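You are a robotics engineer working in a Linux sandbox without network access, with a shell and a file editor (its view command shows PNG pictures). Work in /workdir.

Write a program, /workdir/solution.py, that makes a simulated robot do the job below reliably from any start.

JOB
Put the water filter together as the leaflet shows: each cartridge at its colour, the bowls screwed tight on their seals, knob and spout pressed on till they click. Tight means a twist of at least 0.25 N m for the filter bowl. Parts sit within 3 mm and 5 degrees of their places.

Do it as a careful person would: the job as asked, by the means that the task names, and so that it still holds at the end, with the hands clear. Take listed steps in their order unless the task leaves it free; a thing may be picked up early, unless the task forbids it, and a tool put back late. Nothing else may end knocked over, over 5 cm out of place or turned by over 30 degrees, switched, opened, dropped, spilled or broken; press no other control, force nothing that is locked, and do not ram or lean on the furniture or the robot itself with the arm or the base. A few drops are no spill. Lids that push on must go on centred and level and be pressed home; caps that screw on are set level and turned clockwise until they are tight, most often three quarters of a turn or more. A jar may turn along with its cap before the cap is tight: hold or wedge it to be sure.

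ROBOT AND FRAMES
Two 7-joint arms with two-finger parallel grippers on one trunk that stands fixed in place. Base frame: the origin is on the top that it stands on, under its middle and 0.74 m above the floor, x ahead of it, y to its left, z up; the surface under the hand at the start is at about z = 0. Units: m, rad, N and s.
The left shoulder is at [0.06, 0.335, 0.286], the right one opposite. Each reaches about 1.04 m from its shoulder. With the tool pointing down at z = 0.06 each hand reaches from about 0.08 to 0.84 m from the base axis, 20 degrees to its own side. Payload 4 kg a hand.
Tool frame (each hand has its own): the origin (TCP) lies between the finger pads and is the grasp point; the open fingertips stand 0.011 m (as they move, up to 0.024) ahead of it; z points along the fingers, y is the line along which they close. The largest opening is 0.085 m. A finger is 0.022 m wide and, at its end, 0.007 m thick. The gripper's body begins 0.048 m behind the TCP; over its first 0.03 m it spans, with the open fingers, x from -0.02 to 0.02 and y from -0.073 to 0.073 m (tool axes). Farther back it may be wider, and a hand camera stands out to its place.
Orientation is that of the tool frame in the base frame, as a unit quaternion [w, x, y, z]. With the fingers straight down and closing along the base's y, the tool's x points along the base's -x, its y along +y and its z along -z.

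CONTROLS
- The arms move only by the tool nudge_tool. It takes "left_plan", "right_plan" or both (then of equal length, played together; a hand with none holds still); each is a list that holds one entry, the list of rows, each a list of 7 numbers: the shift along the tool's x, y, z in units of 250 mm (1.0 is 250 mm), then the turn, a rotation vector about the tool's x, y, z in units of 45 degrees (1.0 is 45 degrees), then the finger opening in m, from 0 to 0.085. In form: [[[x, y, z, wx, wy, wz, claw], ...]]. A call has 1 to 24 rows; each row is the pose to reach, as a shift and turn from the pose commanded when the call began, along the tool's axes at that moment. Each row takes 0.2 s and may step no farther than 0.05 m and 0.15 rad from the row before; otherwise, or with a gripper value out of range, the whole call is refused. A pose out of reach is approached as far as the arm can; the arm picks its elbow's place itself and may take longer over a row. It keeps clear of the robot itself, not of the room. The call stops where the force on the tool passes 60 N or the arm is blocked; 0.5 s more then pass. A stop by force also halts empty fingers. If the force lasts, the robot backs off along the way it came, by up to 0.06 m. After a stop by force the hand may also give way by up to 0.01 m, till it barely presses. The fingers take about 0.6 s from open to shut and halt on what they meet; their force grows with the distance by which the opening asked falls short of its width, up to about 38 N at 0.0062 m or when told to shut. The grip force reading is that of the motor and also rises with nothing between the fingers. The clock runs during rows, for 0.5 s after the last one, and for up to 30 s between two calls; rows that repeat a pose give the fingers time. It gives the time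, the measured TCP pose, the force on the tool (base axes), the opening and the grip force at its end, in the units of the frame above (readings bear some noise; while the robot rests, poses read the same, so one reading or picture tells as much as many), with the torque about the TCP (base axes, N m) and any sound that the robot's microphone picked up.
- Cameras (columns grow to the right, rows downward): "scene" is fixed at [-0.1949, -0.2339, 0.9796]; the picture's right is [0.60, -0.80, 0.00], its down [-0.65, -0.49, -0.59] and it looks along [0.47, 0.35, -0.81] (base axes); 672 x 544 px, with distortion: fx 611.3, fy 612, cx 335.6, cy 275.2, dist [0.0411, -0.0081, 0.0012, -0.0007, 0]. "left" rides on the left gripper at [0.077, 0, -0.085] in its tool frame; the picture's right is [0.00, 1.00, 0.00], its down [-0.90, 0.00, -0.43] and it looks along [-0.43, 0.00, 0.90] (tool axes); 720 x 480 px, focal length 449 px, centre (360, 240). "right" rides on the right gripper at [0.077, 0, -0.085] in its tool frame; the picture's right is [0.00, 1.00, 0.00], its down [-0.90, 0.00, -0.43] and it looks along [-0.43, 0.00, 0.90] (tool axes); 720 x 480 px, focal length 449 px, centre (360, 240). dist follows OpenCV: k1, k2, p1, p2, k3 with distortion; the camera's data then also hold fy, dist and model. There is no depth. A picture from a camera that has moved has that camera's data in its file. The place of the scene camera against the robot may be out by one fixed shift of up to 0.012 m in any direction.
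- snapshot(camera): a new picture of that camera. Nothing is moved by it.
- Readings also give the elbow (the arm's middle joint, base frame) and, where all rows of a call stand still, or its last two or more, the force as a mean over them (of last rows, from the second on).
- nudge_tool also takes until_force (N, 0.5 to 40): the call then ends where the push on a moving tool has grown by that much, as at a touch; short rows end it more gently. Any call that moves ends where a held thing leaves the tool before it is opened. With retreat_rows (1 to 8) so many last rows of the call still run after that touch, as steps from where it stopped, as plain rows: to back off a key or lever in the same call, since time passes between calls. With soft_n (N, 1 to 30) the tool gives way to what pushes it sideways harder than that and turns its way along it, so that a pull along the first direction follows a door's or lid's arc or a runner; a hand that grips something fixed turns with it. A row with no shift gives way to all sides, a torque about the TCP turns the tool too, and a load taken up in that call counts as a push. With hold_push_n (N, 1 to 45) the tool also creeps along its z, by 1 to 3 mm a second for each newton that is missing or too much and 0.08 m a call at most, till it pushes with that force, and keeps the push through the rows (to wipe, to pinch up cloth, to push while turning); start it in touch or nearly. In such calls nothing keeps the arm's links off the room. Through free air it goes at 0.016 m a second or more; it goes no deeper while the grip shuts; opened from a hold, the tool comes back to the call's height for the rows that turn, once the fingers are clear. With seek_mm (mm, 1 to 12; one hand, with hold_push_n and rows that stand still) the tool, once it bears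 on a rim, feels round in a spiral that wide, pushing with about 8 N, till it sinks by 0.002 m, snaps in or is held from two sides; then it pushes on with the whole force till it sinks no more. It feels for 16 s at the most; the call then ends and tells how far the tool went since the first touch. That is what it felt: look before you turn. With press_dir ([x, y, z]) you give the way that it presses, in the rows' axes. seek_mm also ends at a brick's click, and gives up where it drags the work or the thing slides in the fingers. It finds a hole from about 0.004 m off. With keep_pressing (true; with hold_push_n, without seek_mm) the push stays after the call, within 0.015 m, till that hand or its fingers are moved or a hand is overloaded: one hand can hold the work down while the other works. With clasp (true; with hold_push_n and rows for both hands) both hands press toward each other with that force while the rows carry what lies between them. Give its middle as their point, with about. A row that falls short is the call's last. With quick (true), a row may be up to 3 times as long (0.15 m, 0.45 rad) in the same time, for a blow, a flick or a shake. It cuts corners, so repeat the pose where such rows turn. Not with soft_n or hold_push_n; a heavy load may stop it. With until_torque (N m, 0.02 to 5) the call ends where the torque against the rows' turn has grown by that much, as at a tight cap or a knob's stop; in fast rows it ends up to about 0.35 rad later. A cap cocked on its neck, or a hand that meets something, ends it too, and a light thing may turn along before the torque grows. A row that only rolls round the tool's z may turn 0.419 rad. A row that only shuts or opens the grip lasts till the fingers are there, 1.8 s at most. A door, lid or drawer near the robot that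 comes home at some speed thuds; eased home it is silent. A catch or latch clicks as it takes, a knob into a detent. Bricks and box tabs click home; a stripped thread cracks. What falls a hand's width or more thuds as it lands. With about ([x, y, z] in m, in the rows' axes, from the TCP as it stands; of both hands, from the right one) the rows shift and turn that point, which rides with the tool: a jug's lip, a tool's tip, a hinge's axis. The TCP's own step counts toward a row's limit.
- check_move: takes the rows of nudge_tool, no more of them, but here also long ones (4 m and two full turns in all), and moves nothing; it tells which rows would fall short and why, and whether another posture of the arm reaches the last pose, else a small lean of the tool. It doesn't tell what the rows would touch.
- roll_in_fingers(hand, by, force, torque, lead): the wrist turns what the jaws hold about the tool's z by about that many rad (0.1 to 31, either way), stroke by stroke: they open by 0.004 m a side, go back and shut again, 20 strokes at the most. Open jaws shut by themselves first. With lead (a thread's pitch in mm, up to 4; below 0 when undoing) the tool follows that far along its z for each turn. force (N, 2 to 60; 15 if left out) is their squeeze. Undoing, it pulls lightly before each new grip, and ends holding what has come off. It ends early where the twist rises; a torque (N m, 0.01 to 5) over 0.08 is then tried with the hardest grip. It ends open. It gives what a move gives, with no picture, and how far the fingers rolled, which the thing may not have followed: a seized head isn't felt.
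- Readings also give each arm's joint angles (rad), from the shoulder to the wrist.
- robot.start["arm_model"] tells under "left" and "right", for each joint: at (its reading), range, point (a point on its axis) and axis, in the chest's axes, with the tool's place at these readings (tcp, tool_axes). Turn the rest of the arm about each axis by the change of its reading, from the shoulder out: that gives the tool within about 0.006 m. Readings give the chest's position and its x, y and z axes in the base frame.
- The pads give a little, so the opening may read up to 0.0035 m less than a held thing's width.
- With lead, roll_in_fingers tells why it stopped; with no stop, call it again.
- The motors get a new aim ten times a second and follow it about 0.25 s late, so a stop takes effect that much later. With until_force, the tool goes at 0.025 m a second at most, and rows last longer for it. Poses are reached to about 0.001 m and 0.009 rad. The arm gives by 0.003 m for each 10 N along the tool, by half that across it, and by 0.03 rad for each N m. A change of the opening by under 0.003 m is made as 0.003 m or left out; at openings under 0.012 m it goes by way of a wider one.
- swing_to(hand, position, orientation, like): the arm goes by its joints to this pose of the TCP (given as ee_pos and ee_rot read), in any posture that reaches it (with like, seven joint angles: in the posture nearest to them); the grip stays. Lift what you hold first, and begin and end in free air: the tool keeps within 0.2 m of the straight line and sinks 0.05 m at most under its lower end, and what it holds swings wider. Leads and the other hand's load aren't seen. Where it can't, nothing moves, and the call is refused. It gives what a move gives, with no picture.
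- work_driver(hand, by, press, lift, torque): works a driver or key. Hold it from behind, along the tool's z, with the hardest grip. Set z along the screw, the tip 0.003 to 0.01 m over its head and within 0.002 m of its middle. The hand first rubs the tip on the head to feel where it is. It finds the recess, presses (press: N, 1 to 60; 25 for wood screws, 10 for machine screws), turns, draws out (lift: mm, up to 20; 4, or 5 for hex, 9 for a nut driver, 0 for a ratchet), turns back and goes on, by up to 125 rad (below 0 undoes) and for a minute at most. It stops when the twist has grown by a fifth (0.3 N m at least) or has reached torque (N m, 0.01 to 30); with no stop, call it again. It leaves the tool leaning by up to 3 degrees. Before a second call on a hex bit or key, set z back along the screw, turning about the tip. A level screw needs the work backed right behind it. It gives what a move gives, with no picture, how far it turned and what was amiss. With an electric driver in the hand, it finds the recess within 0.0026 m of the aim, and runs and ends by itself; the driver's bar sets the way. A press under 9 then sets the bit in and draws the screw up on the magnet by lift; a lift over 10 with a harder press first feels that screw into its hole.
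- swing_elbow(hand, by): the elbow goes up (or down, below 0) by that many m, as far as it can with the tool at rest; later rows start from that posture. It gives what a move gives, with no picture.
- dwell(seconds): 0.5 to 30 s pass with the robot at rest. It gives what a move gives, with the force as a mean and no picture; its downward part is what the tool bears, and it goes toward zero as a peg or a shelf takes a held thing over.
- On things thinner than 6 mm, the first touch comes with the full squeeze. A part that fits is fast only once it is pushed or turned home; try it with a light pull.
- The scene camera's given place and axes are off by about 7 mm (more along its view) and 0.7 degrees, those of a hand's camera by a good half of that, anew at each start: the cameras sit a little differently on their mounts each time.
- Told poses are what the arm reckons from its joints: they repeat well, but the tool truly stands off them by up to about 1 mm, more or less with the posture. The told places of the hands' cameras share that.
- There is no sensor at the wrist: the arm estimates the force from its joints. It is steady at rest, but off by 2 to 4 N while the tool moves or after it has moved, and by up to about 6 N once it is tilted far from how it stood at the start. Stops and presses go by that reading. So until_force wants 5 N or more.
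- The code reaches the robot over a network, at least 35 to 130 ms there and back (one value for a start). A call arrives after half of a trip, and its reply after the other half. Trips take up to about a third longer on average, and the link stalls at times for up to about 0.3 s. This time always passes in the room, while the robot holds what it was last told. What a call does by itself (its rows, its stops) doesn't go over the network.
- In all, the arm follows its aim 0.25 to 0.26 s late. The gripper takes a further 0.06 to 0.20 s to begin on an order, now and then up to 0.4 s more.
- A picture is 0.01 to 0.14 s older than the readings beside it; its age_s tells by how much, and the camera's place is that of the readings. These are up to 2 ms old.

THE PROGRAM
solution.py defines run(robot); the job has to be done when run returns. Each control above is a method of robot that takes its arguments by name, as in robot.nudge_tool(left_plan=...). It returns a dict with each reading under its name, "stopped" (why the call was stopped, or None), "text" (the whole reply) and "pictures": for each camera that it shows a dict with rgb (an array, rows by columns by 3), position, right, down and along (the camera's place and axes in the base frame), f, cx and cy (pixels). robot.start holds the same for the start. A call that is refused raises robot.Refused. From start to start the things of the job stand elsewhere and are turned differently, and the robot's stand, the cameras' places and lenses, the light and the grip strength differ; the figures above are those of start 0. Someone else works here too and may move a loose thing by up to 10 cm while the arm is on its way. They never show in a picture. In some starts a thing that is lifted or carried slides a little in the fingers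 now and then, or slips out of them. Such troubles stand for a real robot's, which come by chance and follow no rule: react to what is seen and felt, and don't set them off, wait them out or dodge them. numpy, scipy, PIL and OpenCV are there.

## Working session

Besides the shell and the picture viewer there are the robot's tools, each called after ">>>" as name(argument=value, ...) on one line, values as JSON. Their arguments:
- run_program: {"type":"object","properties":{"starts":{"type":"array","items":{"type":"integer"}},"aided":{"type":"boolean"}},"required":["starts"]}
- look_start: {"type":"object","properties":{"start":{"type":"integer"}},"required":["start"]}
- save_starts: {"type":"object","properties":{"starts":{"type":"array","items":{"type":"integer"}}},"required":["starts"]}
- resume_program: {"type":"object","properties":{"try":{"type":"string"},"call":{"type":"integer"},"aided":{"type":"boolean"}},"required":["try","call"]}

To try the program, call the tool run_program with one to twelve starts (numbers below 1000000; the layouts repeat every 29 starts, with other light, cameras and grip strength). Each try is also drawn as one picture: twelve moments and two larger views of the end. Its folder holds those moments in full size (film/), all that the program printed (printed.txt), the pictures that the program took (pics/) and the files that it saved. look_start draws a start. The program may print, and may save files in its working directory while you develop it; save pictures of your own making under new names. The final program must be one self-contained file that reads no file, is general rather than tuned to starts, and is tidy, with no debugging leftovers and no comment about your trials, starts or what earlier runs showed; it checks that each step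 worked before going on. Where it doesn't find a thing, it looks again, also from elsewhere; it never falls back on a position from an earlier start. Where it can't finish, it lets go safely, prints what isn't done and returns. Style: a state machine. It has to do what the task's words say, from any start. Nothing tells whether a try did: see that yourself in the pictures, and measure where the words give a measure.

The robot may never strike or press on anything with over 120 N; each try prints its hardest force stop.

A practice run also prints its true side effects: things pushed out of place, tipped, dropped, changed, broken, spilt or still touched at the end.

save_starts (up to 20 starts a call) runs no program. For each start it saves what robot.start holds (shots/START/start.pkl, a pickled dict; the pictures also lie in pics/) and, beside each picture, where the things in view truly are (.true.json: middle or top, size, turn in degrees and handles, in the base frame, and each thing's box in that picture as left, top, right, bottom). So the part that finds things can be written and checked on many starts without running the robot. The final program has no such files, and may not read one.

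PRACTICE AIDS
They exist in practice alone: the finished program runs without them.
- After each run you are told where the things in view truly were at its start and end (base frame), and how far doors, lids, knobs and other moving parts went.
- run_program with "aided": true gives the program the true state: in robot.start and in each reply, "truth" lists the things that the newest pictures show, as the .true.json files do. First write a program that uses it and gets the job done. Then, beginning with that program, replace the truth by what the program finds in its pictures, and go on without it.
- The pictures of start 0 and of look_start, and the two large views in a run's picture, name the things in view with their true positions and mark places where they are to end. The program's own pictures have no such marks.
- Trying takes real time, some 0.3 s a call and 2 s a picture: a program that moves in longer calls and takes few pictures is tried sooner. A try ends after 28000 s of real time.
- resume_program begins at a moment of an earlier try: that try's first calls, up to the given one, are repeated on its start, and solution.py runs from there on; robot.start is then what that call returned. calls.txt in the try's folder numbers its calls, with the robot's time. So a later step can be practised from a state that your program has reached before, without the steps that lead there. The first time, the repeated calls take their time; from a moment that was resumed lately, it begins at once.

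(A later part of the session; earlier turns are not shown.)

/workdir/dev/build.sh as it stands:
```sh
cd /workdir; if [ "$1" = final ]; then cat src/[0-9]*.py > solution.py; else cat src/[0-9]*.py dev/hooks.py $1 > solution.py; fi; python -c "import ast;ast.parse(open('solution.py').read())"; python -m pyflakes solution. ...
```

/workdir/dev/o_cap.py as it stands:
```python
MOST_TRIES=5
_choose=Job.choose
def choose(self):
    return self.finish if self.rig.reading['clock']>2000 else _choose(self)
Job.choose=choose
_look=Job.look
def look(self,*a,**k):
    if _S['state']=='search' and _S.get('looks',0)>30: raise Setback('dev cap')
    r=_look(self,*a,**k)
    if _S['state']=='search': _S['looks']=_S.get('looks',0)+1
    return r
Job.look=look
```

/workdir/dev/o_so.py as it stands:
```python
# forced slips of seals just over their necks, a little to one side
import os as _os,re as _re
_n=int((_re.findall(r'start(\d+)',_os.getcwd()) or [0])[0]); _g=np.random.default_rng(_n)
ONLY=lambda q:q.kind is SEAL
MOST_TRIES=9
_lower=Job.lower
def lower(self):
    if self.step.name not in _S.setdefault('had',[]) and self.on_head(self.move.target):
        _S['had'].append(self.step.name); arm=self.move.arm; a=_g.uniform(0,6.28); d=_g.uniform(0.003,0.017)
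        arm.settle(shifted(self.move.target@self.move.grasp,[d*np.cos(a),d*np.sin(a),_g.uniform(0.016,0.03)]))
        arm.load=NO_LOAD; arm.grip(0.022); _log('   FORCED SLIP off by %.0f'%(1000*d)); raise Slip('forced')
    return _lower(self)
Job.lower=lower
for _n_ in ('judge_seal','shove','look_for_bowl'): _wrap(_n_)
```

```bash
cd /workdir; cat src/55_plans.py; cat src/50_scene.py
```

```text
# ---------------------------------------------------------------- how the parts are handled

# A hold that costs STANDING or more only serves to stand the spout in its socket, and from SHIFTING on to shift it.
STANDING, SHIFTING = 3.0, 4.0


def hold(point, tilt, back=0.0, yaw=0.0, cant=0.0):
    """A tool pose in a part's frame: it points at a point, tilted (degrees) about the line along which it closes."""
    axes = lean(math.radians(cant)) @ spin(math.radians(yaw)) @ lean(math.radians(tilt)) @ DOWNWARD
    return pose(point, axes) @ pose([0.0, 0.0, -back])


def axial_holds(*rows):
    """Holds on a part's axis, from rows of height, tilt, setback and cost; the camera goes to either side."""
    return [(hold(height * UP, sign * tilt, back), cost + 0.2 * (sign > 0 and tilt > 20))
            for height, tilt, back, cost in rows for sign in ((1, -1) if tilt % 180 else (1,))]


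def lying_holds(kind, heights, tilts):
    """Holds that shift a part which lies on its side; their fingertips stay just clear of the table."""
    rows = []
    for height, tilt, room in itertools.product(heights, tilts, (0.0045, 0.011)):
        angle = math.radians(tilt)
        reach = min((kind.radius - room - 0.01 * abs(math.cos(angle))) / math.sin(angle), 0.02)
        if reach + 0.01 * abs(math.cos(angle)) > 0.006:
            rows.append((height, tilt, 0.024 - reach, SHIFTING + 20 * abs(height - kind.length / 2) - 50 * reach + 1))
    return axial_holds(*rows)


def tube_holds():
    """Holds across the spout's tube, all along it and from every side at which the hand is clear of the rest."""
    holds, balls = [], hand_balls(0.028)
    for i, side, back in itertools.product(range(3, 40, 6), np.arange(12) * np.pi / 6, (0.013, 0.0215)):
        section = pose(SPOUT.line[i], lean(heading((SPOUT.line[i + 1] - SPOUT.line[i - 1])[[2, 0]])) @ spin(side))
        holds += [(section @ hold(np.zeros(3), tilt, back), SHIFTING + 60 * back + i / 40) for tilt in (-90, 90)]
    return [(tool, cost) for tool, cost in holds
            if clearance(carry(tool, balls[:, :3]), balls[:, 3], SPOUT.solids(pose())) > 0.004]


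class Handling:
    """How a kind of part is held and set onto the head.

    The fingers come in at opening and read one of the widths on the part. The part's end first meets the head at
    height entry and comes to rest in the pose seat, or at most slack higher; once it is fast, it stands at height home.
    """

    def __init__(self, holds, opening, widths, entry, seat, home, slack, margin=0.002):
        self.holds, self.costs = np.array([item[0] for item in holds]), np.array([item[1] for item in holds])
        self.opening, self.widths, self.entry, self.seat, self.home = opening, np.array(widths), entry, seat, home
        self.slack, self.margin = slack, margin


CARTRIDGE_HANDLING = Handling(
    axial_holds((0.09, 0, 0, 0), (0.088, 15, 0, 0.2), (0.085, 30, 0, 0.5), (0.082, 45, 0, 0.9), (0.074, 40, 0.009, 1.3),
                (0.074, 50, 0.009, 1.2), (0.086, 50, 0.009, 1.4), (0.08, 62, 0.009, 1.6), (0.07, 90, 0.008, 2.0))
    + lying_holds(CARTRIDGES["white"], (0.012, 0.035, 0.06, 0.08, 0.097), (35, 50, 70, 90)),
    0.05, [0.034], 0.06, pose(DECK * UP), DECK, 0.011)
HANDLING = {
    SEAL: Handling(
        [(hold([SEAL.WALL, 0.0, 0.0025], tilt, 0.022 + 0.0002 * abs(tilt), yaw, cant), abs(tilt) / 8 + abs(cant) / 30)
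         for tilt in (0, -12, 12, -24, 24) for yaw in (-90, 90) for cant in (0, -7, 7)],
        0.017, [0.006], 0.06, pose(0.0477 * UP, lean(-0.1)), DECK + 0.0005, 0.005, margin=-0.0005),
    **{kind: CARTRIDGE_HANDLING for kind in CARTRIDGES.values()},
    BOWL: Handling(
        axial_holds((0.089, 0, 0, 0), (0.089, 15, 0, 0.2), (0.087, 30, 0, 0.4), (0.083, 40, 0, 0.7),
                    (0.072, 50, 0, 0.6), (0.085, 50, 0, 0.7), (0.085, 62, 0, 1.1), (0.085, 75, 0, 1.6),
                    (0.06, 90, 0, 2.0), (0.03, 130, 0, 2.0), (0.018, 180, 0, 2.0), (0.092, 22, 0.006, 2.2),
                    (0.09, 35, 0.012, 2.2), (0.085, 60, 0.012, 2.2), (0.07, 85, 0.012, 2.6))
        + lying_holds(BOWL, (0.02, 0.055, 0.095), (40, 65, 90, 115, 140)),
        0.072, [0.055], DECK + 0.104, pose(0.0485 * UP), 0.0395, 0.012),
    KNOB: Handling(
        axial_holds((0.0125, 0, 0.0145, 0), (0.0145, 15, 0.0145, 0.4), (0.016, 30, 0.016, 0.8), (0.014, 50, 0.018, 1.5),
                    (0.0125, 90, 0.014, 2.0), (0.011, 130, 0.018, 2.0), (0.0125, 180, 0.0145, 2.0))
        + [(hold([aside, 0.0, 0.0125], 0, 0.0145), 1.5) for aside in (-0.005, 0.005)]
        + [(hold(KNOB.middle, 0, back, yaw, 90), SHIFTING + 50 * back) for yaw in (-90, 90) for back in (0.015, 0.021)]
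        + lying_holds(KNOB, [0.0125], (35, 52, 70, 110, 128, 145)),
        0.042, [0.027, 0.025], 0.053, pose(0.043 * UP), 0.042, 0.005, margin=0.0015),
    SPOUT: Handling(
        [(hold([0.008, 0.0, 0.128], tilt, 0.0, yaw), abs(tilt) / 25 + yaw / 120) for tilt in (0, -15, 15, -30, 30)
         for yaw in (0, 180)]
        + [(hold(0.036 * UP, sign * tilt, back, yaw), cost) for sign in (-1, 1) for yaw in (-90, 90)
           for tilt, back, cost in ((50, 0.0235, 3.0), (65, 0.021, 3.3))]
        + tube_holds(),
        0.028, [0.008, 0.017], 0.056, pose(0.0368 * UP), 0.0355, 0.009, margin=0.0005),
}
SPINS = pose(axes=spin(np.arange(24) * np.pi / 12))
APPROACH = np.array([0.0, 0.02, 0.04, 0.06])
HOVER = 0.025
GOOSENECK = pose(axes=spin(-np.pi / 2))


def alike(kind, frame):
    """All the frames that describe a part at this pose equally well."""
    if kind is SPOUT:
        return frame[None]
    if kind is SEAL and slant(frame) > 0.14:
        return frame @ pose(axes=spin(heading(frame[2, :2]) + np.array([-0.2, 0.0, 0.2])))
    frames = [frame, turned_over(kind, frame)] if kind in CARTRIDGES.values() else [frame]
    return np.concatenate([item @ pose(axes=spin(heading(item[2, :2]))) @ SPINS for item in frames])


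def backed(tools, distances):
    """Tool poses drawn back along their own z; a list of distances adds an axis."""
    steps = pose(np.multiply.outer(-np.asarray(distances), UP))
    return (tools[..., None, :, :] if np.ndim(distances) else tools) @ steps


class Move:
    """A way to bring a part from one frame to another: the arm, its hold, and how high the part goes over each."""

    def __init__(self, arm, grasp, source, lift, target, drop):
        self.arm, self.grasp, self.source, self.lift, self.target, self.drop = arm, grasp, source, lift, target, drop


def centred(grasp, planned):
    """A measured hold, less what the closing fingers take out: they bring the part midway and square between them."""
    off = inverse(planned) @ grasp
    return planned @ pose(origin(off) * [1, 0, 1], lean(turn_vector(off[:3, :3])[1]))


def held_balls(kind, grasp):
    balls = kind.balls()
    return np.column_stack([carry(inverse(grasp), balls[:, :3]), balls[:, 3]])


def stations(arm, kind, frames, height, solids, holds):
    """The cost and the posture of each hold (rows) on a part at each frame (columns), with room to come and go."""
    handling = HANDLING[kind]
    tools = frames @ holds[:, None]
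    poses = np.concatenate([backed(tools, APPROACH), raised(tools[:, :, None], np.array([0.5, 1.0]) * height)], axis=2)
    shut = arm.hand_gap(tools, [TABLE], handling.widths[0], NO_LOAD) > handling.margin
    cost, postures = np.full(shut.shape, np.inf), np.zeros(shut.shape + (7,))
    cost[shut], postures[shut] = arm.strain(poses[shut], solids, handling.opening, margin=handling.margin)
    return cost, postures


def moves(arms, kind, frame, targets, drop, solids, dearest=np.inf):
    """Yields the moves that bring a part from its frame to one of the targets, the easiest first."""
    handling, sources, lift, options = HANDLING[kind], alike(kind, frame), 0.05, []
    holds, costs = handling.holds[handling.costs < dearest], handling.costs[handling.costs < dearest]
    for arm in arms:
        picks, pick_postures = stations(arm, kind, sources, lift, solids, holds)
        usable = np.flatnonzero(np.isfinite(picks).any(axis=1))
        if not len(usable):
            continue
        sets, set_postures = stations(arm, kind, targets, drop, solids, holds[usable])
        for row, h in enumerate(usable):
            way = np.abs(pick_postures[h][:, None] - set_postures[row]) @ [2, 1, 1, 1, 1, 1, 0.7]
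            cost = costs[h] + picks[h][:, None] + sets[row] + 0.12 * way + 0.4 * arm.parked
            for i, j in zip(*np.unravel_index(np.argsort(cost, axis=None)[:2], cost.shape)):
                if np.isfinite(cost[i, j]):
                    options.append((cost[i, j], Move(arm, holds[h], sources[i], lift, targets[j], drop)))
    for _, move in sorted(options, key=lambda option: option[0]):
        yield move


def prying(seal, board):
    """Tool paths that grip a seal across its boss and rock it up and sideways until one side stands free."""
    stages = [(0.0, 0, 0.0), (0.001, 6, 0.0013), (0.002, 12, 0.0022), (0.005, 15, 0.0022), (0.008, 18, 0.0022),
              (0.011, 20, 0.0015)]
    rocking = np.array([pose([shift, 0.0, rise], lean(math.radians(angle))) for shift, angle, rise in stages])
    choices = list(itertools.product((-1, 1), np.arange(-6, 6) * np.pi / 12, (-90, 90), (0, -12, 12, -24, 24)))
    paths = [pose(carry(seal, SEAL.middle), board[:3, :3] @ spin(side * np.pi / 2 + skew))
             @ rocking @ hold(np.zeros(3), tilt, 0.0155, yaw) for side, skew, yaw, tilt in choices]
    return np.array(paths), np.array([1.5 * abs(skew) + abs(tilt) / 10 for _, skew, _, tilt in choices])


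def dragging(kind, frame, shift):
    """Tool paths on which the shut fingertips come down on a part's thickest piece, draw it along and rise again."""
    rod = max(kind.solids(frame), key=lambda solid: solid.radius)
    top = np.append(rod.middle[:2], rod.corners()[:, 2].max())
    tilts, bearings, rolls = (grid.ravel() for grid in np.meshgrid([0.0, 0.35, 0.7], np.arange(8), np.arange(4)))
    axes = spin(heading(shift) + bearings * np.pi / 4) @ lean(tilts) @ DOWNWARD @ spin(rolls * np.pi / 2)
    way = np.vstack([0.05 * UP, np.outer(np.linspace(0.0, 1.0, 5), shift), shift + 0.05 * UP])
    return shifted(backed(pose(top, axes), fingertip(0.0))[:, None], way), 3 * tilts


def shoving(seal, neck):
    """Tool paths on which the shut fingertips come down beside a seal, push its low side to the neck and rise again."""
    offset, rolls = (origin(seal) - neck) * [1, 1, 0], np.arange(4)
    outside = norm(offset) + SEAL.radius + 0.004
    way = np.array([(outside, 0.05), (outside, 0.0), (0.0262, 0.0), (0.033, 0.0), (0.033, 0.05)]) @ [unit(offset), UP]
    tips = neck + np.outer(np.where(rolls % 2, 0.007, 0.011), unit(offset)) + (DECK + 0.0015) * UP
    tools = backed(pose(tips, spin(heading(offset) + rolls * np.pi / 2) @ DOWNWARD), fingertip(0.0))
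    return shifted(tools[:, None], way)


def drawing(spout, height):
    """Frames through which the spout leaves its holder.

    It is set upright and then leans as the light board would if it came along, so that the stem can't wedge.
    """
    upright = pose(carry(spout, 0.01 * UP) - 0.01 * UP, spin(heading(axis(spout, 0))))
    rises = np.linspace(0.0, height, 7)
    return upright @ pose(np.outer(rises, UP), lean(-rises / norm(HOLDER - BOARD_END)))


def camera_over(eye, target):
    """The tool's pose for a picture from eye toward target, with the robot's forward direction up in it."""
    sight = unit(np.subtract(target, eye))
    right = unit(np.cross(sight, [1.0, 0.0, 0.0]))
    return pose(eye, np.column_stack([right, np.cross(sight, right), sight])) @ inverse(CAMERA_MOUNT)


def viewpoints(target, distance):
    """Camera poses that show a point a little above the picture's middle, with their slants and distances."""
    slants, bearings, rolls, spans = (grid.ravel() for grid in np.meshgrid(
        [0.1, 0.35, 0.6, 0.85], np.arange(10) * np.pi / 5, np.arange(8) * np.pi / 4, [distance, 1.35 * distance]))
    sights = spin(bearings) @ lean(slants) @ DOWNWARD @ spin(rolls)
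    return pose(target - spans[:, None] * sights[..., 2], sights @ turn([-0.15, 0.0, 0.0])), slants, spans

# ---------------------------------------------------------------- what is known of the table

SURE, LIKELY = 0.6, 0.43
ELBOW_ROOM = 0.1


class Part:
    """One part: where it is (None while it is lost), whether it sits on the head, and how often it gave trouble."""

    def __init__(self, kind):
        self.kind, self.frame, self.seated, self.troubles = kind, None, False, 0

    @property
    def middle(self):
        return carry(self.frame, self.kind.middle)


class Scene:
    """The things on the table. Hints are places at which a lost part may be, with their merit and its kind."""

    def __init__(self, rig):
        self.rig, self.hints = rig, []
        self.head = self.leaflet = self.board = None
        self.parts = [Part(kind) for kind in [SEAL] * 3 + list(CARTRIDGES.values()) + [BOWL] * 3 + [KNOB, SPOUT]]
        self.spout = self.parts[-1]

    def lose(self, part, place=None):
        self.hints.append((1.0, part.kind, part.middle if place is None else place))
        part.frame, part.seated = None, False

    def lost(self):
        return [part for part in self.parts if part.frame is None]

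    def known(self):
        return [part for part in self.parts if part.frame is not None]

    def wall(self):
        """Whatever may stand behind the leaflet."""
        shoulders = carry(inverse(self.head), [arm.chain.shoulder for arm in self.rig.arms.values()])
        back = max(carry(inverse(self.head), origin(self.leaflet))[1] + 0.12, shoulders[:, 1].max() + ELBOW_ROOM)
        return Block(self.head, [-1.0, back, 0.0], [1.0, back + 0.5, 1.2])

    def unknown_room(self):
        """Before the table is seen: the space above it, and a wall on each side, unless an arm already is there."""
        arms = self.rig.arms.values()
        beside = max(arm.chain.shoulder[1] for arm in arms) + ELBOW_ROOM
        walls = [Block(pose(axes=spin(bearing)), [distance, -1.0, 0.0], [distance + 0.5, 1.0, 1.2])
                 for bearing, distance in ((0.0, 0.68), (np.pi / 2, beside), (-np.pi / 2, beside))]
        return [Block(pose(), [0.1, -1.0, 0.0], [1.2, 1.0, 0.28])] + [
            wall for wall in walls if all(min(arm.hand_gap(arm.tool, [wall]), arm.link_gap(arm.joints, [wall])) > -0.015
                                          for arm in arms)]

    def solids(self, without=None):
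        """All that the arms have to keep clear of."""
        if self.leaflet is None:
            return self.unknown_room()
        solids = [TABLE, self.wall()] + head_solids(self.head) + leaflet_solids(self.leaflet)
        solids += [] if self.board is None else board_solids(self.board)
        for part in self.parts:
            if part is not without and part.frame is not None:
                solids += part.kind.solids(part.frame)
            elif part is not without:
                solids.append(Block(pose(), [-0.1, -1.0, 0.0], [1.2, 1.0, 0.06 + part.kind.length]))
        return solids

    def clutter(self, part, on_head=False):
        """What could hide a part in a picture, or pass for it."""
        on_head = on_head or part.kind is SEAL or part.frame is not None and self.over_head(part.middle)
        others = [other for other in self.known() if other is not part and other.kind is not SEAL]
        return (leaflet_solids(self.leaflet) + ([] if on_head else head_solids(self.head))
                + [solid for other in others for solid in other.kind.solids(other.frame)])

    def over_head(self, point):
        return head_solids(self.head)[0].distance(point * [1, 1, 0]) < 0.005

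    def on_boss(self, seal):
        """Whether a seal lies flat round one of the board's bosses."""
        return slant(seal) < 0.14 and min(norm(carry(inverse(self.board), origin(seal)) - boss - SHOULDER * UP)
                                          for boss in BOSSES) < 0.005

    def in_holder(self, spout):
        """Whether the spout's stem is in the holder, be it only a little way."""
        offset = carry(inverse(self.board), origin(spout)) - HOLDER
        return slant(spout) < 0.5 and norm(offset[:2]) < 0.015 and offset[2] < 0.04

    def borne(self, seal):
        """A seal's frame, lifted out of whatever it lies on."""
        frames, balls = raised(seal, np.arange(0.0, 0.005, 0.0005)), SEAL.balls()
        bearers = [TABLE] + board_solids(self.board) + head_solids(self.head)
        gaps = clearance(carry(frames, balls[:, :3]), balls[:, 3], bearers)
        return frames[np.argmax(gaps > -0.0012)]

    def update(self, views, bar=SURE):
        """Forgets the loose parts that are gone from their places in the views, and takes in those that show."""
        for part in self.known():
            if not part.seated:
                self.follow(part, views)
        kinds = dict.fromkeys(part.kind for part in self.lost() if part.kind is not SPOUT or self.board is not None)
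        found = [(merit, kind, frame) for kind in kinds for merit, frame in self.finds(kind, views) if merit > LIKELY]
        for merit, kind, frame in sorted(found, key=lambda item: -item[0]):
            waiting = [part for part in self.lost() if part.kind is kind]
            if waiting and not self.taken(kind, frame):
                if merit > bar:
                    waiting[0].frame = frame
                else:
                    self.hints.append((merit, kind, carry(frame, kind.middle)))
        if self.board is None:
            self.take_in_board(views)

    def follow(self, part, views):
        kind, clutter = part.kind, self.clutter(part)
        views = [view for view in views if in_sight(view, kind, part.frame, clutter) > 0.8]
        upright_spout = kind is SPOUT and slant(part.frame) < 0.5
        if views and not upright_spout and (before := likeness(views, kind, part.frame, clutter)) < 0.7:
            merit, frame = appraise(views, kind, part.frame, clutter)
            if merit < LIKELY:
                self.lose(part)
            elif likeness(views, kind, frame, clutter) > before + 0.15:
                part.frame = frame

    def finds(self, kind, views):
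        """The merits and the frames of all that looks like such a part on the table."""
        clutter, cells = self.clutter(Part(kind), on_head=kind.layer != "grey"), self.cells()
        starts = rough_poses(views, kind, clutter)
        if kind is KNOB and self.board is not None:
            for floor, top in ((DECK, head_solids(self.head)[0]), (BOARD_TOP, board_solids(self.board)[0])):
                starts += [start for start in rough_poses(views, kind, clutter, floor)
                           if top.distance(carry(start, kind.middle) * [1, 1, 0]) < 0.002]
        if kind is SPOUT:
            for upright in (self.board @ IN_HOLDER, self.head @ pose(SOCKET + HANDLING[SPOUT].home * UP)):
                starts += list(upright @ SPINS[::2])
        found = [(merit, frame) for merit, frame in candidates(views, kind, starts, clutter)
                 if norm((cells - carry(frame, kind.middle))[:, :2]).min() < 0.06]
        if self.board is not None and len(views) > 1 and not any(merit > SURE for merit, _ in found):
            if kind is SPOUT:
                found += candidates(views, kind, tumbled(views, clutter, self.solids(self.spout)), clutter)
            elif kind in CYLINDERS:
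                starts = propped(views, kind, self.clutter(Part(kind)) + board_solids(self.board))
                found += [item for item in candidates(views, kind, starts, clutter) if leans(kind, item[1])]
        return [or_leaning(views, kind, merit, frame, clutter) if 0.3 < merit < SURE else (merit, frame)
                for merit, frame in found]

    def taken(self, kind, frame):
        """Whether a known part of the same colour already fills that place."""
        return any(norm(part.middle - carry(frame, kind.middle)) < max(kind.radius, part.kind.radius) + 0.012
                   or clearance(carry(frame, kind.core), 0.0, part.kind.solids(part.frame)) < -0.005
                   for part in self.known() if part.kind.layer == kind.layer)

    def doubt(self):
        """A lost part may have been taken for another of its colour, so those count as lost too."""
        layers = {part.kind.layer for part in self.lost()}
        for part in self.known():
            if not part.seated and part.kind.layer in layers and part.kind not in (SEAL, SPOUT):
                self.lose(part)

    def take_in_board(self, views):
        """The spout first stands in its holder on the board, under the seals."""
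        self.board = find_board(views, [part.frame for part in self.known() if part.kind is SEAL])
        if self.board is not None:
            self.spout.frame = self.board @ IN_HOLDER

    def follow_board(self, views):
        """The light board is easily shifted, and the spout goes with it."""
        clutter = self.clutter(Part(BOWL))
        board, share = max((fit_board(views, self.board, clutter, reach) for reach in (0.004, 0.016)),
                           key=lambda item: item[1])
        if share > 0.55:
            if self.in_holder(self.spout.frame):
                self.spout.frame = board @ inverse(self.board) @ self.spout.frame
            self.board = board

    def stretch(self, points):
        """How far points are from the nearer shoulder."""
        return np.min([norm(points - arm.chain.shoulder) for arm in self.rig.arms.values()], axis=0)

    def cells(self):
        """Places all over the table at which a part could be."""
        x, y = np.meshgrid(np.arange(-0.48, 0.67, 0.06), np.arange(-0.48, 0.4, 0.06))
        cells = carry(self.head, np.column_stack([x.ravel(), y.ravel(), np.full(x.size, 0.03)]))
        return cells[(self.stretch(cells) < 1.04) & (cells[:, 0] > -0.06) & (self.wall().distance(cells) > 0)]

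    def surroundings(self, part):
        """All that stands on the table besides a part, the robot's own feet included."""
        return self.solids(part)[1:] + MAST + [arm.chain.pedestal() for arm in self.rig.arms.values()]

    def free_spots(self, part, near, count):
        """Bare places on the table, round the head and near a point, where a part can be put down."""
        x, y = np.meshgrid(np.arange(-0.3, 0.46, 0.04), np.arange(-0.24, 0.13, 0.04))
        spots = carry(self.head, np.column_stack([x.ravel(), y.ravel(), 0 * x.ravel()]))
        needed = 0.03 + max(part.kind.length / 2, part.kind.radius)
        gap = clearance(spots[:, None] + 0.02 * UP, 0.0, self.surroundings(part), care=needed + 0.03)
        way, chosen = norm(spots - origin(self.head)) + norm(spots - near), []
        for i in np.argsort(0.1 * way + 0.1 * ramp(self.stretch(spots), 0.6, 0.8) - gap):
            if gap[i] > needed and spots[i, 0] > 0.15 and all(norm(spots[i] - spot) > 0.1 for spot in chosen):
                chosen.append(spots[i])
        return chosen[:count]

    def ways_out(self, part):
        """Level shifts that take a part into the open, the best first; last, those on which it is turned aside."""
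        shifts = np.concatenate([length * axis(self.head @ SPINS, 0) for length in (0.04, 0.08, 0.16, 0.24)])
        frames, balls = shifted(part.frame, shifts[:, None] * np.linspace(0.0, 1.0, 13)[:, None]), part.kind.balls()
        gaps = clearance(carry(frames, balls[:, :3]), balls[:, 3], self.surroundings(part), care=0.03)
        rub = np.maximum(min(gaps[0, 0], 0.0) - 0.003 - gaps.min(axis=1), 0.0)
        useful = (rub < 0.012) & (gaps[:, -1] > min(gaps[0, 0] + 0.008, 0.025))
        remote = ramp(self.stretch(part.middle + shifts), 0.65, 1.05)
        cost = 8 * (norm(shifts) + remote) - 150 * gaps[:, -1] - 30 * gaps.mean(axis=1) + 10000 * rub
        return shifts[useful][np.argsort(cost[useful])]
```

```bash
cd /workdir; cat src/45_finding.py
```

```text
# ---------------------------------------------------------------- finding things

FLAT_PLAY = [0.01, 0.01, 0.0005, 0.0, 0.0, 0.05]


def pooled(views, layer, outlines, frames, gap, solids=()):
    """The contrast of outlines over all views, and how many whole outlines' worth of them is in sight."""
    match, shown = np.sum([contrast(view, view.clear(solids), layer, outlines, frames, gap) for view in views], axis=0)
    return match / np.maximum(shown, 1e-6), shown


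def find_head(views):
    """The head is a white body with a green neck; its other circles tell which way round it lies."""
    found = []
    for view in views:
        green = (view.layers["green"] * view.clear() > 0.5).astype(np.uint8)
        _, _, stats, centres = cv2.connectedComponentsWithStats(green)
        spots = view.at_height(centres[1:][stats[1:, cv2.CC_STAT_AREA] > 100], 0.042) * [1, 1, 0]
        if not len(spots):
            continue
        necks = pose(spots[:, None, None], spin(np.arange(90)[:, None] * np.pi / 45))
        frames = (necks @ pose(-np.array(NECKS))).reshape(-1, 4, 4)
        match, shown = contrast(view, view.clear(), "grey", HEAD_BODY, frames, 0.014)
        for frame in frames[np.argsort(-match)[:8]][np.sort(-match)[:8] < -0.5]:
            frame, share = fit([view], HEAD_STAGES, frame, FLAT_PLAY)
            found.append((share * contrast(view, view.clear(), "grey", HEAD_BODY, frame[None], 0.014)[0][0], frame))
    merit, head = max(found, key=lambda item: item[0], default=(0.0, None))
    return head if merit > 0.5 else None


def neck_colours(views, head):
    """The neck that shows each cartridge's colour, or None where the pictures don't tell."""
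    green, light = np.zeros((2, len(NECKS)))
    ring = 0.009 * axis(spin(np.arange(8) * np.pi / 4), 0) + 0.042 * UP
    for view in views:
        pixels = view.project(carry(head, np.array(NECKS)[:, None] + ring))
        if sample(view.clear(), pixels).min() > 0.99:
            green += sample(view.layers["green"], pixels).mean(axis=1)
            light += sample(view.light, pixels).mean(axis=1)
    if green.max() < 0.3:
        return None
    black, white = sorted(set(range(len(NECKS))) - {green.argmax()}, key=lambda i: light[i])
    return {"white": NECKS[white], "green": NECKS[green.argmax()], "black": NECKS[black]}


def find_leaflet(views, head):
    """The leaflet stands behind the head and faces it."""
    x, y, yaw = np.meshgrid(np.arange(-0.16, 0.25, 0.015), np.arange(0.14, 0.36, 0.012), np.arange(-0.5, 0.51, 0.06))
    frames = head @ pose(np.column_stack([x.ravel(), y.ravel(), 0 * x.ravel()]), spin(yaw.ravel()))
    match, shown = pooled(views, "grey", LEAFLET_EDGES, frames, 0.012, head_solids(head)[:1])
    best = np.argmax(match * shown / (shown + 0.3))
    stages = [(LEAFLET_EDGES, "grey", reach) for reach in (0.02, 0.01)]
    return fit(views, stages, frames[best], FLAT_PLAY)[0] if match[best] > 0.5 and shown[best] > 0.3 else None


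def fit_board(views, board, solids=(), reach=0.004):
    stages = [(BOARD_EDGES, None, close) for close in (0.016, 0.008, 0.004, 0.002, 0.0015) if close <= reach]
    return fit(views, stages, board, [reach, reach / 2, 0.0, 0.0, 0.0, 5 * reach], solids)


def hangs(view, board, height):
    """Whether a view shows the board lifted by that much at its holder, and not flat."""
    lifted = board @ pose(BOARD_END, lean(-height / norm(HOLDER - BOARD_END))) @ pose(-BOARD_END)
    return fit_board([view], lifted)[1] > max(fit_board([view], board)[1] + 0.15, 0.55)


def find_board(views, seals):
    """The board lies under the row of seals, and its edges tell at which end the holder is."""
    found = []
    for first, second in itertools.permutations([origin(seal) * [1, 1, 0] for seal in seals], 2):
        for a, b in itertools.combinations(BOSSES, 2):
            if abs(norm(second - first) - norm(b - a)) < 0.006:
                board = pose(first, spin(heading(second - first))) @ pose(-a)
                held = sum(min(norm(origin(inverse(board) @ seal)[:2] - boss[:2]) for boss in BOSSES) < 0.006
                           for seal in seals)
                board, share = fit_board(views, board, reach=0.008)
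                found.append((held + share, board))
    return max(found, key=lambda item: item[0], default=(0.0, None))[1]


def guesses(view, kind, floors, solids):
    """Rough poses in which a part would explain what the view shows, the likeliest first."""
    clear = view.clear(solids)
    scale = view.focal / view.camera[2, 3]
    mask = (view.layers[kind.layer] > 0.5).astype(np.uint8)
    wide = cv2.distanceTransform(mask, cv2.DIST_L2, 3) > 0.05 * scale
    mask[(cv2.distanceTransform(1 - wide.astype(np.uint8), cv2.DIST_L2, 3) < 0.055 * scale) | (clear == 0)] = 0
    nearness = cv2.distanceTransform(1 - mask, cv2.DIST_L2, 3) / scale
    step = max(round(kind.gap * scale), 2)
    seeds = step * np.argwhere(nearness[::step, ::step] < (kind.radius if kind is SEAL else 0.002))[:, ::-1]
    covered = np.where(clear > 0, ramp(nearness, 0.004, 0.0), 0.6).astype(np.float32)
    frames = []
    for rest in (raised(rest, floor) for floor in floors for rest in kind.rests):
        shifts = view.at_height(seeds, carry(rest, kind.middle)[2]) * [1, 1, 0]
        cover = sample(covered, view.project(carry(rest, kind.core) + shifts[:, None])).mean(axis=1)
        frames.append(shifted(rest, shifts[cover > 0.55]))
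    frames = np.concatenate(frames)
    frames = frames[::len(frames) // 12000 + 1]
    if len(frames):
        match, shown = contrast(view, clear, kind.layer, kind.rough, frames, 1.25 * kind.gap)
        merit = match / np.maximum(shown, 0.7)
        while merit.max() > 0.3:
            best = frames[merit.argmax()]
            near = norm(carry(frames, kind.middle) - carry(best, kind.middle)) < max(kind.radius, 0.025)
            merit[near & (np.abs(slant(frames) - slant(best)) < 1.0)] = 0.0
            yield best


def creep(seeds, points, merit, count):
    """Random poses that bring one of the points onto a seed creep toward the best merit in ever smaller steps."""
    if not len(seeds):
        return np.zeros((0, 4, 4))
    chance = np.random.default_rng(0)
    frames = pose(chance.choice(seeds, count), turn(2 * chance.normal(size=(count, 3))))
    frames = frames @ pose(-chance.choice(points, count))
    for width in np.geomspace(0.014, 0.002, 12):
        frames = frames[np.argsort(-merit(frames, width))[:round(50 * count * width ** 2)]]
        steps = 0.6 * width * np.linspace(0.0, 1.0, 40)[:, None] * chance.normal(size=(len(frames), 40, 6))
        tries = frames[:, None] @ pose(steps[..., :3], turn(steps[..., 3:] * [20, 20, 40]))
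        frames = tries[np.arange(len(tries)), merit(tries, width).argmax(axis=1)]
    return frames


def propped(views, kind, props):
    """Rough poses of a cartridge or a bowl that leans on the props, from as much of it as shows against the table."""
    core = kind.core - kind.middle
    rings = np.linspace(-1.0, 1.0, 6)[:, None, None] * kind.middle + kind.radius * axis(SPINS[::3], 0)
    signs = [(2 * view.layers[kind.layer] - 1) * view.clear(props) for view in views]

    def merit(frames, width):
        flat, match = frames.reshape(-1, 4, 4), 0.0
        for view, sign in zip(views, signs):
            _, pixels, normals, lengths = trace(view, kind.rough, flat @ pose(-kind.middle))
            step = normals * ((0.002 + width) * view.focal / norm(origin(flat) - origin(view.camera)))[:, None, None]
            edge = np.minimum(sample(sign, pixels - step), -sample(sign, pixels + step))
            match += np.sum(lengths * edge, axis=1) / (lengths.sum(axis=1) + 1e-9) / len(views)
        gaps = [clearance(carry(flat, half), -0.003, [TABLE] + props) for half in rings.reshape(2, -1, 3)]
        return (match - 0.3 * ramp(np.abs(gaps), 0.005, 0.005 + 3 * width).sum(axis=0)).reshape(frames.shape[:-2])

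    seeds = np.concatenate([view.at_height(6 * np.argwhere(cv2.erode(sign, np.ones((13, 13)))[::6, ::6] > 0)[:, ::-1],
                                           height) for view, sign in zip(views, signs)
                            for height in np.arange(0.015, 0.09, 0.01)])
    shown = np.min([sample(sign, view.project(seeds)) for view, sign in zip(views, signs)], axis=0) >= 0
    near = np.abs(clearance(seeds[:, None], 0.0, props, care=0.1) - 0.045) < 0.04
    frames = creep(seeds[shown & near], core, merit, 20000)
    return list(frames[merit(frames, 0.002) > 0.12] @ pose(-kind.middle))


def tumbled(views, solids, bearers):
    """Rough poses of a spout that leans on the bearers, from its streak in all the views."""
    line, reach = SPOUT.outline[0].middles - SPOUT.middle, 0.03
    streaks = [(view.layers["streak"] * view.clear(solids) > 0.5).astype(np.uint8) for view in views]
    maps = [ramp(cv2.distanceTransform(1 - streak, cv2.DIST_L2, 3), reach * view.focal / view.camera[2, 3], 0.0)
            for view, streak in zip(views, streaks)]

    def misses(points):
        return reach * (1 - np.array([sample(near, view.project(points)) for view, near in zip(views, maps)]))

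    def merit(frames, width):
        points = carry(frames, line)
        unborne = ramp(np.abs(clearance(points, 0.004, bearers)), 0.003, 0.003 + 3 * width)
        return np.exp(-misses(points) / width).mean(axis=(0, -1)) - 0.2 * unborne - ramp(slant(frames), 2.0, 2.5)

    pixels = 3 * np.argwhere(streaks[0][::3, ::3])[:, ::-1]
    seeds = np.concatenate([views[0].at_height(pixels, height) for height in np.arange(0.004, 0.16, 0.004)])
    return list(creep(seeds[misses(seeds).max(axis=0) < 0.001], line, merit, 60000) @ pose(-SPOUT.middle))


def fit_about(views, stages, frame, pivot, play, solids=()):
    """Fits a part whose play is given along and about the axes of another frame, the pivot."""
    to_part = inverse(pivot) @ frame

    def placed(outline):
        def seen(eyes):
            points, outward, stretch = outline(carry(inverse(to_part), eyes))
            return carry(to_part, points), outward @ to_part[:3, :3].T, stretch @ to_part[:3, :3].T
        return seen

    stages = [([placed(outline) for outline in outlines], layer, reach) for outlines, layer, reach in stages]
    pivot, share = fit(views, stages, pivot, play, solids)
    return pivot @ to_part, share


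def refit(views, kind, frame, reach, solids=(), resting=False):
    """Fits a part near a pose. One that is resting can only shift and turn on what bears it."""
    play = [reach, reach, 0.0, 0.0, 0.0, 0.2] if resting else [reach] * 3 + [20 * reach] * 3
    return fit_about(views, kind.stages(reach), frame, pose(carry(frame, kind.middle)), play, solids)


def offset_from(view, kind, frame, solids):
    """How far sideways of a frame a close view shows the resting part; None if it isn't thereabouts."""
    middle, play = carry(frame, kind.middle), [0.004, 0.004, 0.001, 0.0, 0.0, 0.2]
    seen, share = fit_about([view], kind.stages(0.004), frame, pose(middle), play, solids)
    near = share > 0.3 and norm((origin(seen) - origin(frame))[:2]) < 0.005
    return (carry(seen, kind.middle) - middle) * [1, 1, 0] if near else None


def sits(view, kind, home, solids):
    """Whether a view shows the part at its place on the head."""
    if kind is SEAL:
        frame, share = refit([view], kind, home, 0.003, solids)
    else:
        stages = [(kind.details, None, reach) for reach in (0.003, 0.002, 0.001)]
        frame, share = fit([view], stages, home, [0.002, 0.002, 0.0003, 0.02, 0.02, 0.1 * (kind is SPOUT)], solids)
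    distance, angle = apart(frame, home)
    return share > 0.5 and distance < 0.0045 and (angle if kind is SPOUT else slant(frame)) < 0.1


def fit_in_hand(views, tool, kind, frame, taken):
    """Where a held part truly is. Since the hand took it, at the pose taken, it may have slid down and swung."""
    play = [0.003, 0.002, 0.003, 0.2, 0.15, 0.1] if kind is SEAL else [0.003, 0.0004, 0.003, 0.008, 0.06, 0.008]
    was_up = tool[:3, :3] @ taken[2, :3]
    ups = unit([UP, UP + was_up, was_up]) if was_up[2] < 0.9 else [UP]
    tries = [(tool, 0.0015, 0.0)]
    for (slide, up), swing in itertools.product([(0, UP), *itertools.product((1, 2, 3), ups)], range(-2, 3)):
        pivot = shifted(tool, -0.008 * slide * up) @ pose(axes=lean(0.12 * swing))
        tries.append((pivot, 0.007, 0.05 + 0.03 * (slide + abs(swing))))
    best, merit = frame, 0.35
    for pivot, reach, doubt in tries:
        held, share = fit_about(views, kind.stages(reach), pivot @ inverse(tool) @ frame, pivot, play)
        if share - doubt > merit:
            best, merit = held, share - doubt
    return best


def in_sight(view, kind, frame, solids):
    return contrast(view, view.clear(solids), kind.layer, kind.outline, frame[None], kind.gap)[1][0]


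def likeness(views, kind, frame, solids):
    """How much of a part's outline at that pose has its colour inside and not outside, from 0 to 1."""
    match, shown = np.hstack([contrast(view, view.clear(solids), kind.layer, kind.outline, frame[None], kind.gap)
                              for view in views])
    return float(match.sum() / max(shown.sum(), 1e-6) * min(shown.max() / 0.75, 1.0))


def right_shade(views, kind, frame, solids):
    """One if a white or black cartridge looks as it should, nil if not, and between if no view tells.

    Light and shade make their sides much alike, but only the black one is darker than its own collars.
    """
    if kind not in (CARTRIDGES["white"], CARTRIDGES["black"]):
        return 1.0
    around = axis(spin(np.arange(16) * np.pi / 8), 0)
    heights = np.array([0.025, 0.04, 0.052, 0.064, 0.079, 0.002, 0.005, 0.008, 0.096, 0.099, 0.102])
    points, sides, collars = carry(frame, heights[:, None, None] * UP + kind.radius * around), [], []
    for view in views:
        pixels = view.project(points)
        facing = np.sum(around @ frame[:3, :3].T * unit(origin(view.camera) - points), axis=-1) > 0.25
        light, shown = sample(view.light, pixels), facing & (sample(view.clear(solids), pixels) > 0.99)
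        if shown[:5].sum() > 3 and shown[5:].any():
            sides.append(np.median(light[:5][shown[:5]]))
            collars.append(max(np.median(ring[seen]) for ring, seen in zip(light[5:], shown[5:]) if seen.any()))
    if not sides:
        return 0.65
    ringed = np.mean(collars) - np.mean(sides) > 0.55
    return float(ringed if kind is CARTRIDGES["black"] else not ringed and np.mean(sides) > -0.5)


def turned_over(kind, frame):
    return frame @ pose(kind.length * UP, np.diag([1.0, -1.0, -1.0]))


def hollowness(views, frame):
    """Above nil if the end of a knob at that frame shows a dark hole, below if it is plain, nil if it is hidden."""
    around, votes = KNOB.radius * axis(spin(np.arange(16) * np.pi / 8), 0), []
    for view in views:
        inner, outer = (view.project(carry(frame, share * around)) for share in (0.12, 0.75))
        if sample(view.clear(), outer).min() > 0.99 and axis(frame) @ unit(origin(frame) - origin(view.camera)) > 0.25:
            votes.append(np.median(sample(view.light, outer)) - np.median(sample(view.light, inner)) - 0.2)
    return float(np.clip(np.mean(votes), -0.2, 0.2)) if votes else 0.0


def leans(kind, frame):
    return kind in CYLINDERS and abs(math.sin(2 * slant(frame))) > 0.3


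def appraise_leaning(views, kind, frame, solids):
    """What a part leans on lies behind it: its edges are sought there too, its colour only against the table."""
    hiding = [solid for solid in solids if clearance(carry(frame, kind.core), kind.radius, [solid]) > 0.025]
    views = [view for view in views if in_sight(view, kind, frame, hiding) > 0.3]
    if not views:
        return 0.0, frame
    for reach in (0.014, 0.005):
        frame, share = refit(views, kind, frame, reach, hiding)
    match, shown = pooled(views, kind.layer, kind.outline, frame[None], kind.gap, solids)
    merit = (0.6 * share + 0.4 * match[0] * min(shown[0] / 0.5, 1.0)) * (1.0 if len(views) > 1 else 0.65)
    return merit * right_shade(views, kind, frame, hiding), frame


def appraise(views, kind, frame, solids, resting=True):
    """Fits a part near a pose; returns how well edges and colour bear it out, from 0 to 1, and its frame.

    A colourless part stands out only against the table.
    """
    if leans(kind, frame):
        return appraise_leaning(views, kind, frame, solids)
    views = [view for view in views if in_sight(view, kind, frame, solids) > 0.3]
    if not views:
        return 0.0, frame
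    frame, merit = refit(views, kind, frame, 0.007, solids, resting and kind is not SEAL)
    if kind.layer not in ("grey", "streak") or kind.lowest(frame) < BOARD_TOP:
        merit += (likeness(views, kind, frame, solids) - merit) * (0.45 if kind in (BOWL, SPOUT) else 0.6)
    if kind is KNOB:
        merit += 0.25 * (hollowness(views, frame) - hollowness(views, turned_over(kind, frame)))
    return merit * right_shade(views, kind, frame, solids), frame


def same_pose(kind, a, b):
    if kind is SPOUT:
        return norm(carry(a, kind.core) - carry(b, kind.core)).max() < 0.008
    return norm(carry(a, kind.middle) - carry(b, kind.middle)) < 0.004 and abs(axis(a) @ axis(b)) > 0.98


def candidates(views, kind, starts, solids):
    """The appraisals of a part at rough poses, either way round where its ends differ, the best first."""
    found, tried = [], []
    for start in starts:
        if not any(same_pose(kind, start, other) for other in tried):
            ends = [start, turned_over(kind, start)] if kind in (BOWL, KNOB) else [start]
            found += [appraise(views, kind, end, solids) for end in ends]
            tried += [start, found[-1][1]]
    return sorted(found, key=lambda item: -item[0])


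def or_leaning(views, kind, merit, frame, solids):
    """An appraisal of a part that rests flat, unless the views fit much better with one that leans on something."""
    if sum(in_sight(view, kind, frame, solids) > 0.3 for view in views) < 2:
        return merit, frame
    leaning = appraise(views, kind, frame, solids, resting=False)
    askew = kind is SPOUT and slant(frame) > 0.3 and carry(frame, kind.middle)[2] > 0.01
    return leaning if leaning[0] > merit + 0.12 * (not askew) else (merit, frame)


def rough_poses(views, kind, solids, floor=0.0):
    floors = (floor, SHOULDER, DECK) if kind is SEAL else (floor,)
    return [guess for view in views for guess in itertools.islice(guesses(view, kind, floors, solids), 8)]


def measure(views, kind, frame, solids):
    """The merit and the pose of a part near a frame, and whether the views leave no doubt which way round it is."""
    near = [guess for guess in rough_poses(views, kind, solids)
            if norm(carry(guess, kind.middle) - carry(frame, kind.middle)) < 0.02 + kind.length / 4]
    found = candidates(views, kind, [frame] + near, solids)
    merit, frame = found[0]
    rivals = [rival for rival, other in found if axis(other) @ axis(frame) < 0.8]
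    sure = kind not in (BOWL, KNOB) or all(rival < merit - 0.04 for rival in rivals)
    return (*or_leaning(views, kind, merit, frame, solids), sure)
```

```bash
cd /workdir; sh dev/build.sh "dev/o_cap.py dev/o_so.py"; cat dev/hooks.py
```

```text
# ======== development hooks
import pickle as _pk, functools as _ft, time as _tm, traceback as _tb
_S={'n':0,'truth':[],'job':None,'state':'','meta':[]}
_LOG=open('log.txt','w')
def _log(*a): _print('%6.1f'%_S['job'].rig.reading['clock'],*a,flush=True,file=_LOG)
import builtins as _b
_print=_b.print
def print(*a):
    _log('>>',*a)
    if not str(a[0]).startswith('Setback'): _print(*a)
def _mm(v,d=1): return (np.asarray(v)*1000).round(d).tolist()
def _err(kind,frame):
    c=carry(frame,[0.0285,0,0.0755] if kind is SPOUT else kind.middle)
    tt=[t for t in _S['truth'] if kind.name in t['name']]
    if not tt: return 'at %s tilt %.0f'%(_mm(c,0),np.degrees(slant(frame)))
    t=min(tt,key=lambda t:norm(c-t['centre']))
    s='err %s tilt %.0f/%s'%(_mm(c-t['centre']),np.degrees(slant(frame)),t['tilt'])
    if kind is BOWL and 60<t['tilt']<120: s+=' yawerr %.0f'%np.degrees(wrap(heading(axis(frame))-np.radians(t['yaw']-90)))
    if kind is SPOUT: s+=' yawerr %.0f'%np.degrees(wrap(heading(axis(frame,0))-np.radians(t['yaw']-90)))
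    return s
_cmd=Arm.command
def _command(self,control,**k):
    f0=self.read('contact_force'); p0=origin(self.tool); r=_cmd(self,control,**k)
    if 'until_force' in k and r['stopped']: _log('   TOUCH',_S['state'],_S['job'].step.kind.name.split()[-1],'grew %.1f'%((self.read('contact_force')-f0)@unit(p0-origin(self.tool))),'abs %.1f'%norm(self.read('contact_force')),'went %.1f'%(1000*norm(p0-origin(self.tool))))
    if control=='snapshot':
        _S['truth']=r.get('truth') or []; p=r['pictures'][self.name]; j=_S['job']
        _S['meta'].append(dict(hand=self.name,pic={a:b for a,b in p.items() if a!='rgb'},truth=_S['truth'],state=_S['state'],lens=self.lens,step=j.step and j.step.name,
            grasp=j.move and j.move.grasp,heads={a.name:h for a,h in j.heads.items()},leaflet=j.scene.leaflet,board=j.scene.board,parts=[(q.kind.name,q.frame,q.seated) for q in j.scene.parts],
            last={a:b for a,b in self.rig.reading.items() if a not in('pictures','text','truth','arm_model')}))
        _pk.dump(_S['meta'],open('meta.pkl','wb'))
    elif control=='swing_to': _S['swings']=_S.get('swings',0)+1; _log('   swing',r['stopped'] or '')
    elif control=='roll_in_fingers': _log('  roll',r.get('fingers rolled'),r.get('stopped'),'z',_mm(self.tool[2,3]),r.get('heard',''))
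    elif control=='nudge_tool':
        if 'hold_push_n' in k: _log('  push',k['hold_push_n'],'z',_mm(self.tool[2,3]),r[self.name+'_contact_force'],r.get('heard',''),r['stopped'] or '')
        elif r.get('heard') or 'out of reach' in r['text'] or (r['stopped'] and 'as much as' not in r['stopped']): _log('  !!',r.get('heard',''),r['stopped'],'reach' if 'out of reach' in r['text'] else '')
    elif control=='check_move' and 'fall short' in r['text']: _log('  check_move:',r['text'][:160].replace('\n',' '))
    return r
Arm.command=_command
def _wrap(name):
    f=getattr(Job,name)
    @_ft.wraps(f)
    def g(self):
        _S['job']=self; _S['state']=name; t=_tm.process_time()
        if name not in('choose',): _log(name,'[%s]'%(self.step and self.step.name) if name in('examine','screw','snap_on') else '','#%d'%len(_S['meta']))
        r=f(self)
        if name in('take_stock','look_closer'):
            for a in self.arms: _log('  ',a.name,'head',_mm(origin(self.heads[a])),np.degrees(heading(axis(self.heads[a],0))).round(2),'lens',_mm(origin(a.lens)),_mm(turn_vector(a.lens[:3,:3])))
        if name in('take_stock','search'): _log('   lost',[p.kind.name for p in self.scene.lost()])
        if name=='take_stock' and 'ONLY' in globals(): self.steps=[q for q in self.steps if ONLY(q)]
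        if name=='examine' and self.step.part.frame is not None: _log('  ',_err(self.step.kind,self.step.part.frame))
        if name=='plan' and r!=self.drag:
            m=self.move; _log('  ',m.arm.name,'hold',_mm(origin(m.grasp),0),'tilt %.0f'%np.degrees(np.arctan2(-m.grasp[0,2],-m.grasp[2,2])),'on head' if self.on_head(m.target) else 'STAGING %s'%_mm(origin(m.target),0),'cpu %.1f'%(_tm.process_time()-t))
        if name=='pick': _log('   width',self.move.arm.width,self.move.arm.read('finger_force'))
        return r
    setattr(Job,name,g)
for _n in ('survey','take_stock','look_closer','search','choose','examine','loosen','plan','drag','pick','bring','lower','shed','check','screw','unscrew','snap_on','recover','finish'): _wrap(_n)
_fih=fit_in_hand
def fit_in_hand(views,tool,kind,frame,taken):
    r=_fih(views,tool,kind,frame,taken); _log('   hand',[v.arm.name[0] for v in views],'expected',_err(kind,frame),'fitted',_err(kind,r)); return r
_feel=Arm.feel
def _f(self,goal,*a,**k):
    r=_feel(self,goal,*a,**k); _log('   feel short %.1f z %.1f'%(r*1000,self.tool[2,3]*1000)); return r
Arm.feel=_f
_refit=refit
def refit(views,kind,frame,reach,*a,**k):
    r=_refit(views,kind,frame,reach,*a,**k)
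    if reach<0.0065: _log('   refit',len(views),'share %.2f moved %.1f'%(r[1],1000*norm(origin(r[0])-origin(frame))),_err(kind,r[0]))
    return r
_sits=sits
def sits(view,kind,home,solids):
    global fit
    f0=fit
    def g(*a,**k):
        r=f0(*a,**k); _log('   sits share %.2f moved %.1f %.1f'%(r[1],1000*apart(r[0],a[2])[0],np.degrees(apart(r[0],a[2])[1])),'home',_err(kind,home)); return r
    fit=g
    try: return _sits(view,kind,home,solids)
    finally: fit=f0
_measure=measure
def measure(views,kind,frame,solids):
    r=_measure(views,kind,frame,solids); _log('   measure',len(views),'%.2f'%r[0],'' if r[2] else 'UNSURE'); return r
_hangs=hangs
def hangs(view,board,height):
    global fit_board
    f0=fit_board; q=[]
    def g(*a,**k):
        r=f0(*a,**k); q.append(round(float(r[1]),2)); return r
    fit_board=g
    try: r=_hangs(view,board,height)
    finally: fit_board=f0
    _log('   hangs',r,q,[(t['centre'],t['tilt']) for t in _S['truth'] if 'board' in t['name']]); return r
_lose=Scene.lose
def lose(self,part,place=None):
    _log('   LOSE',part.kind.name,_err(part.kind,part.frame) if part.frame is not None else ''); _lose(self,part,place)
Scene.lose=lose
_run=run
def run(robot):
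    import os; _print(os.getcwd(),file=_LOG)
    _pk.dump({k:v for k,v in robot.start.items() if k!='pictures'},open('start.pkl','wb'))
    try: _run(robot)
    except Exception: _log(_tb.format_exc()); _print('CRASH',_tb.format_exc()[-300:])
    _print('setbacks',_S['job'].setbacks)
_off=offset_from
def offset_from(view,kind,frame,solids):
    r=_off(view,kind,frame,solids); _log('   offset',None if r is None else _mm(r),_err(kind,shifted(frame,0 if r is None else r))); return r
```

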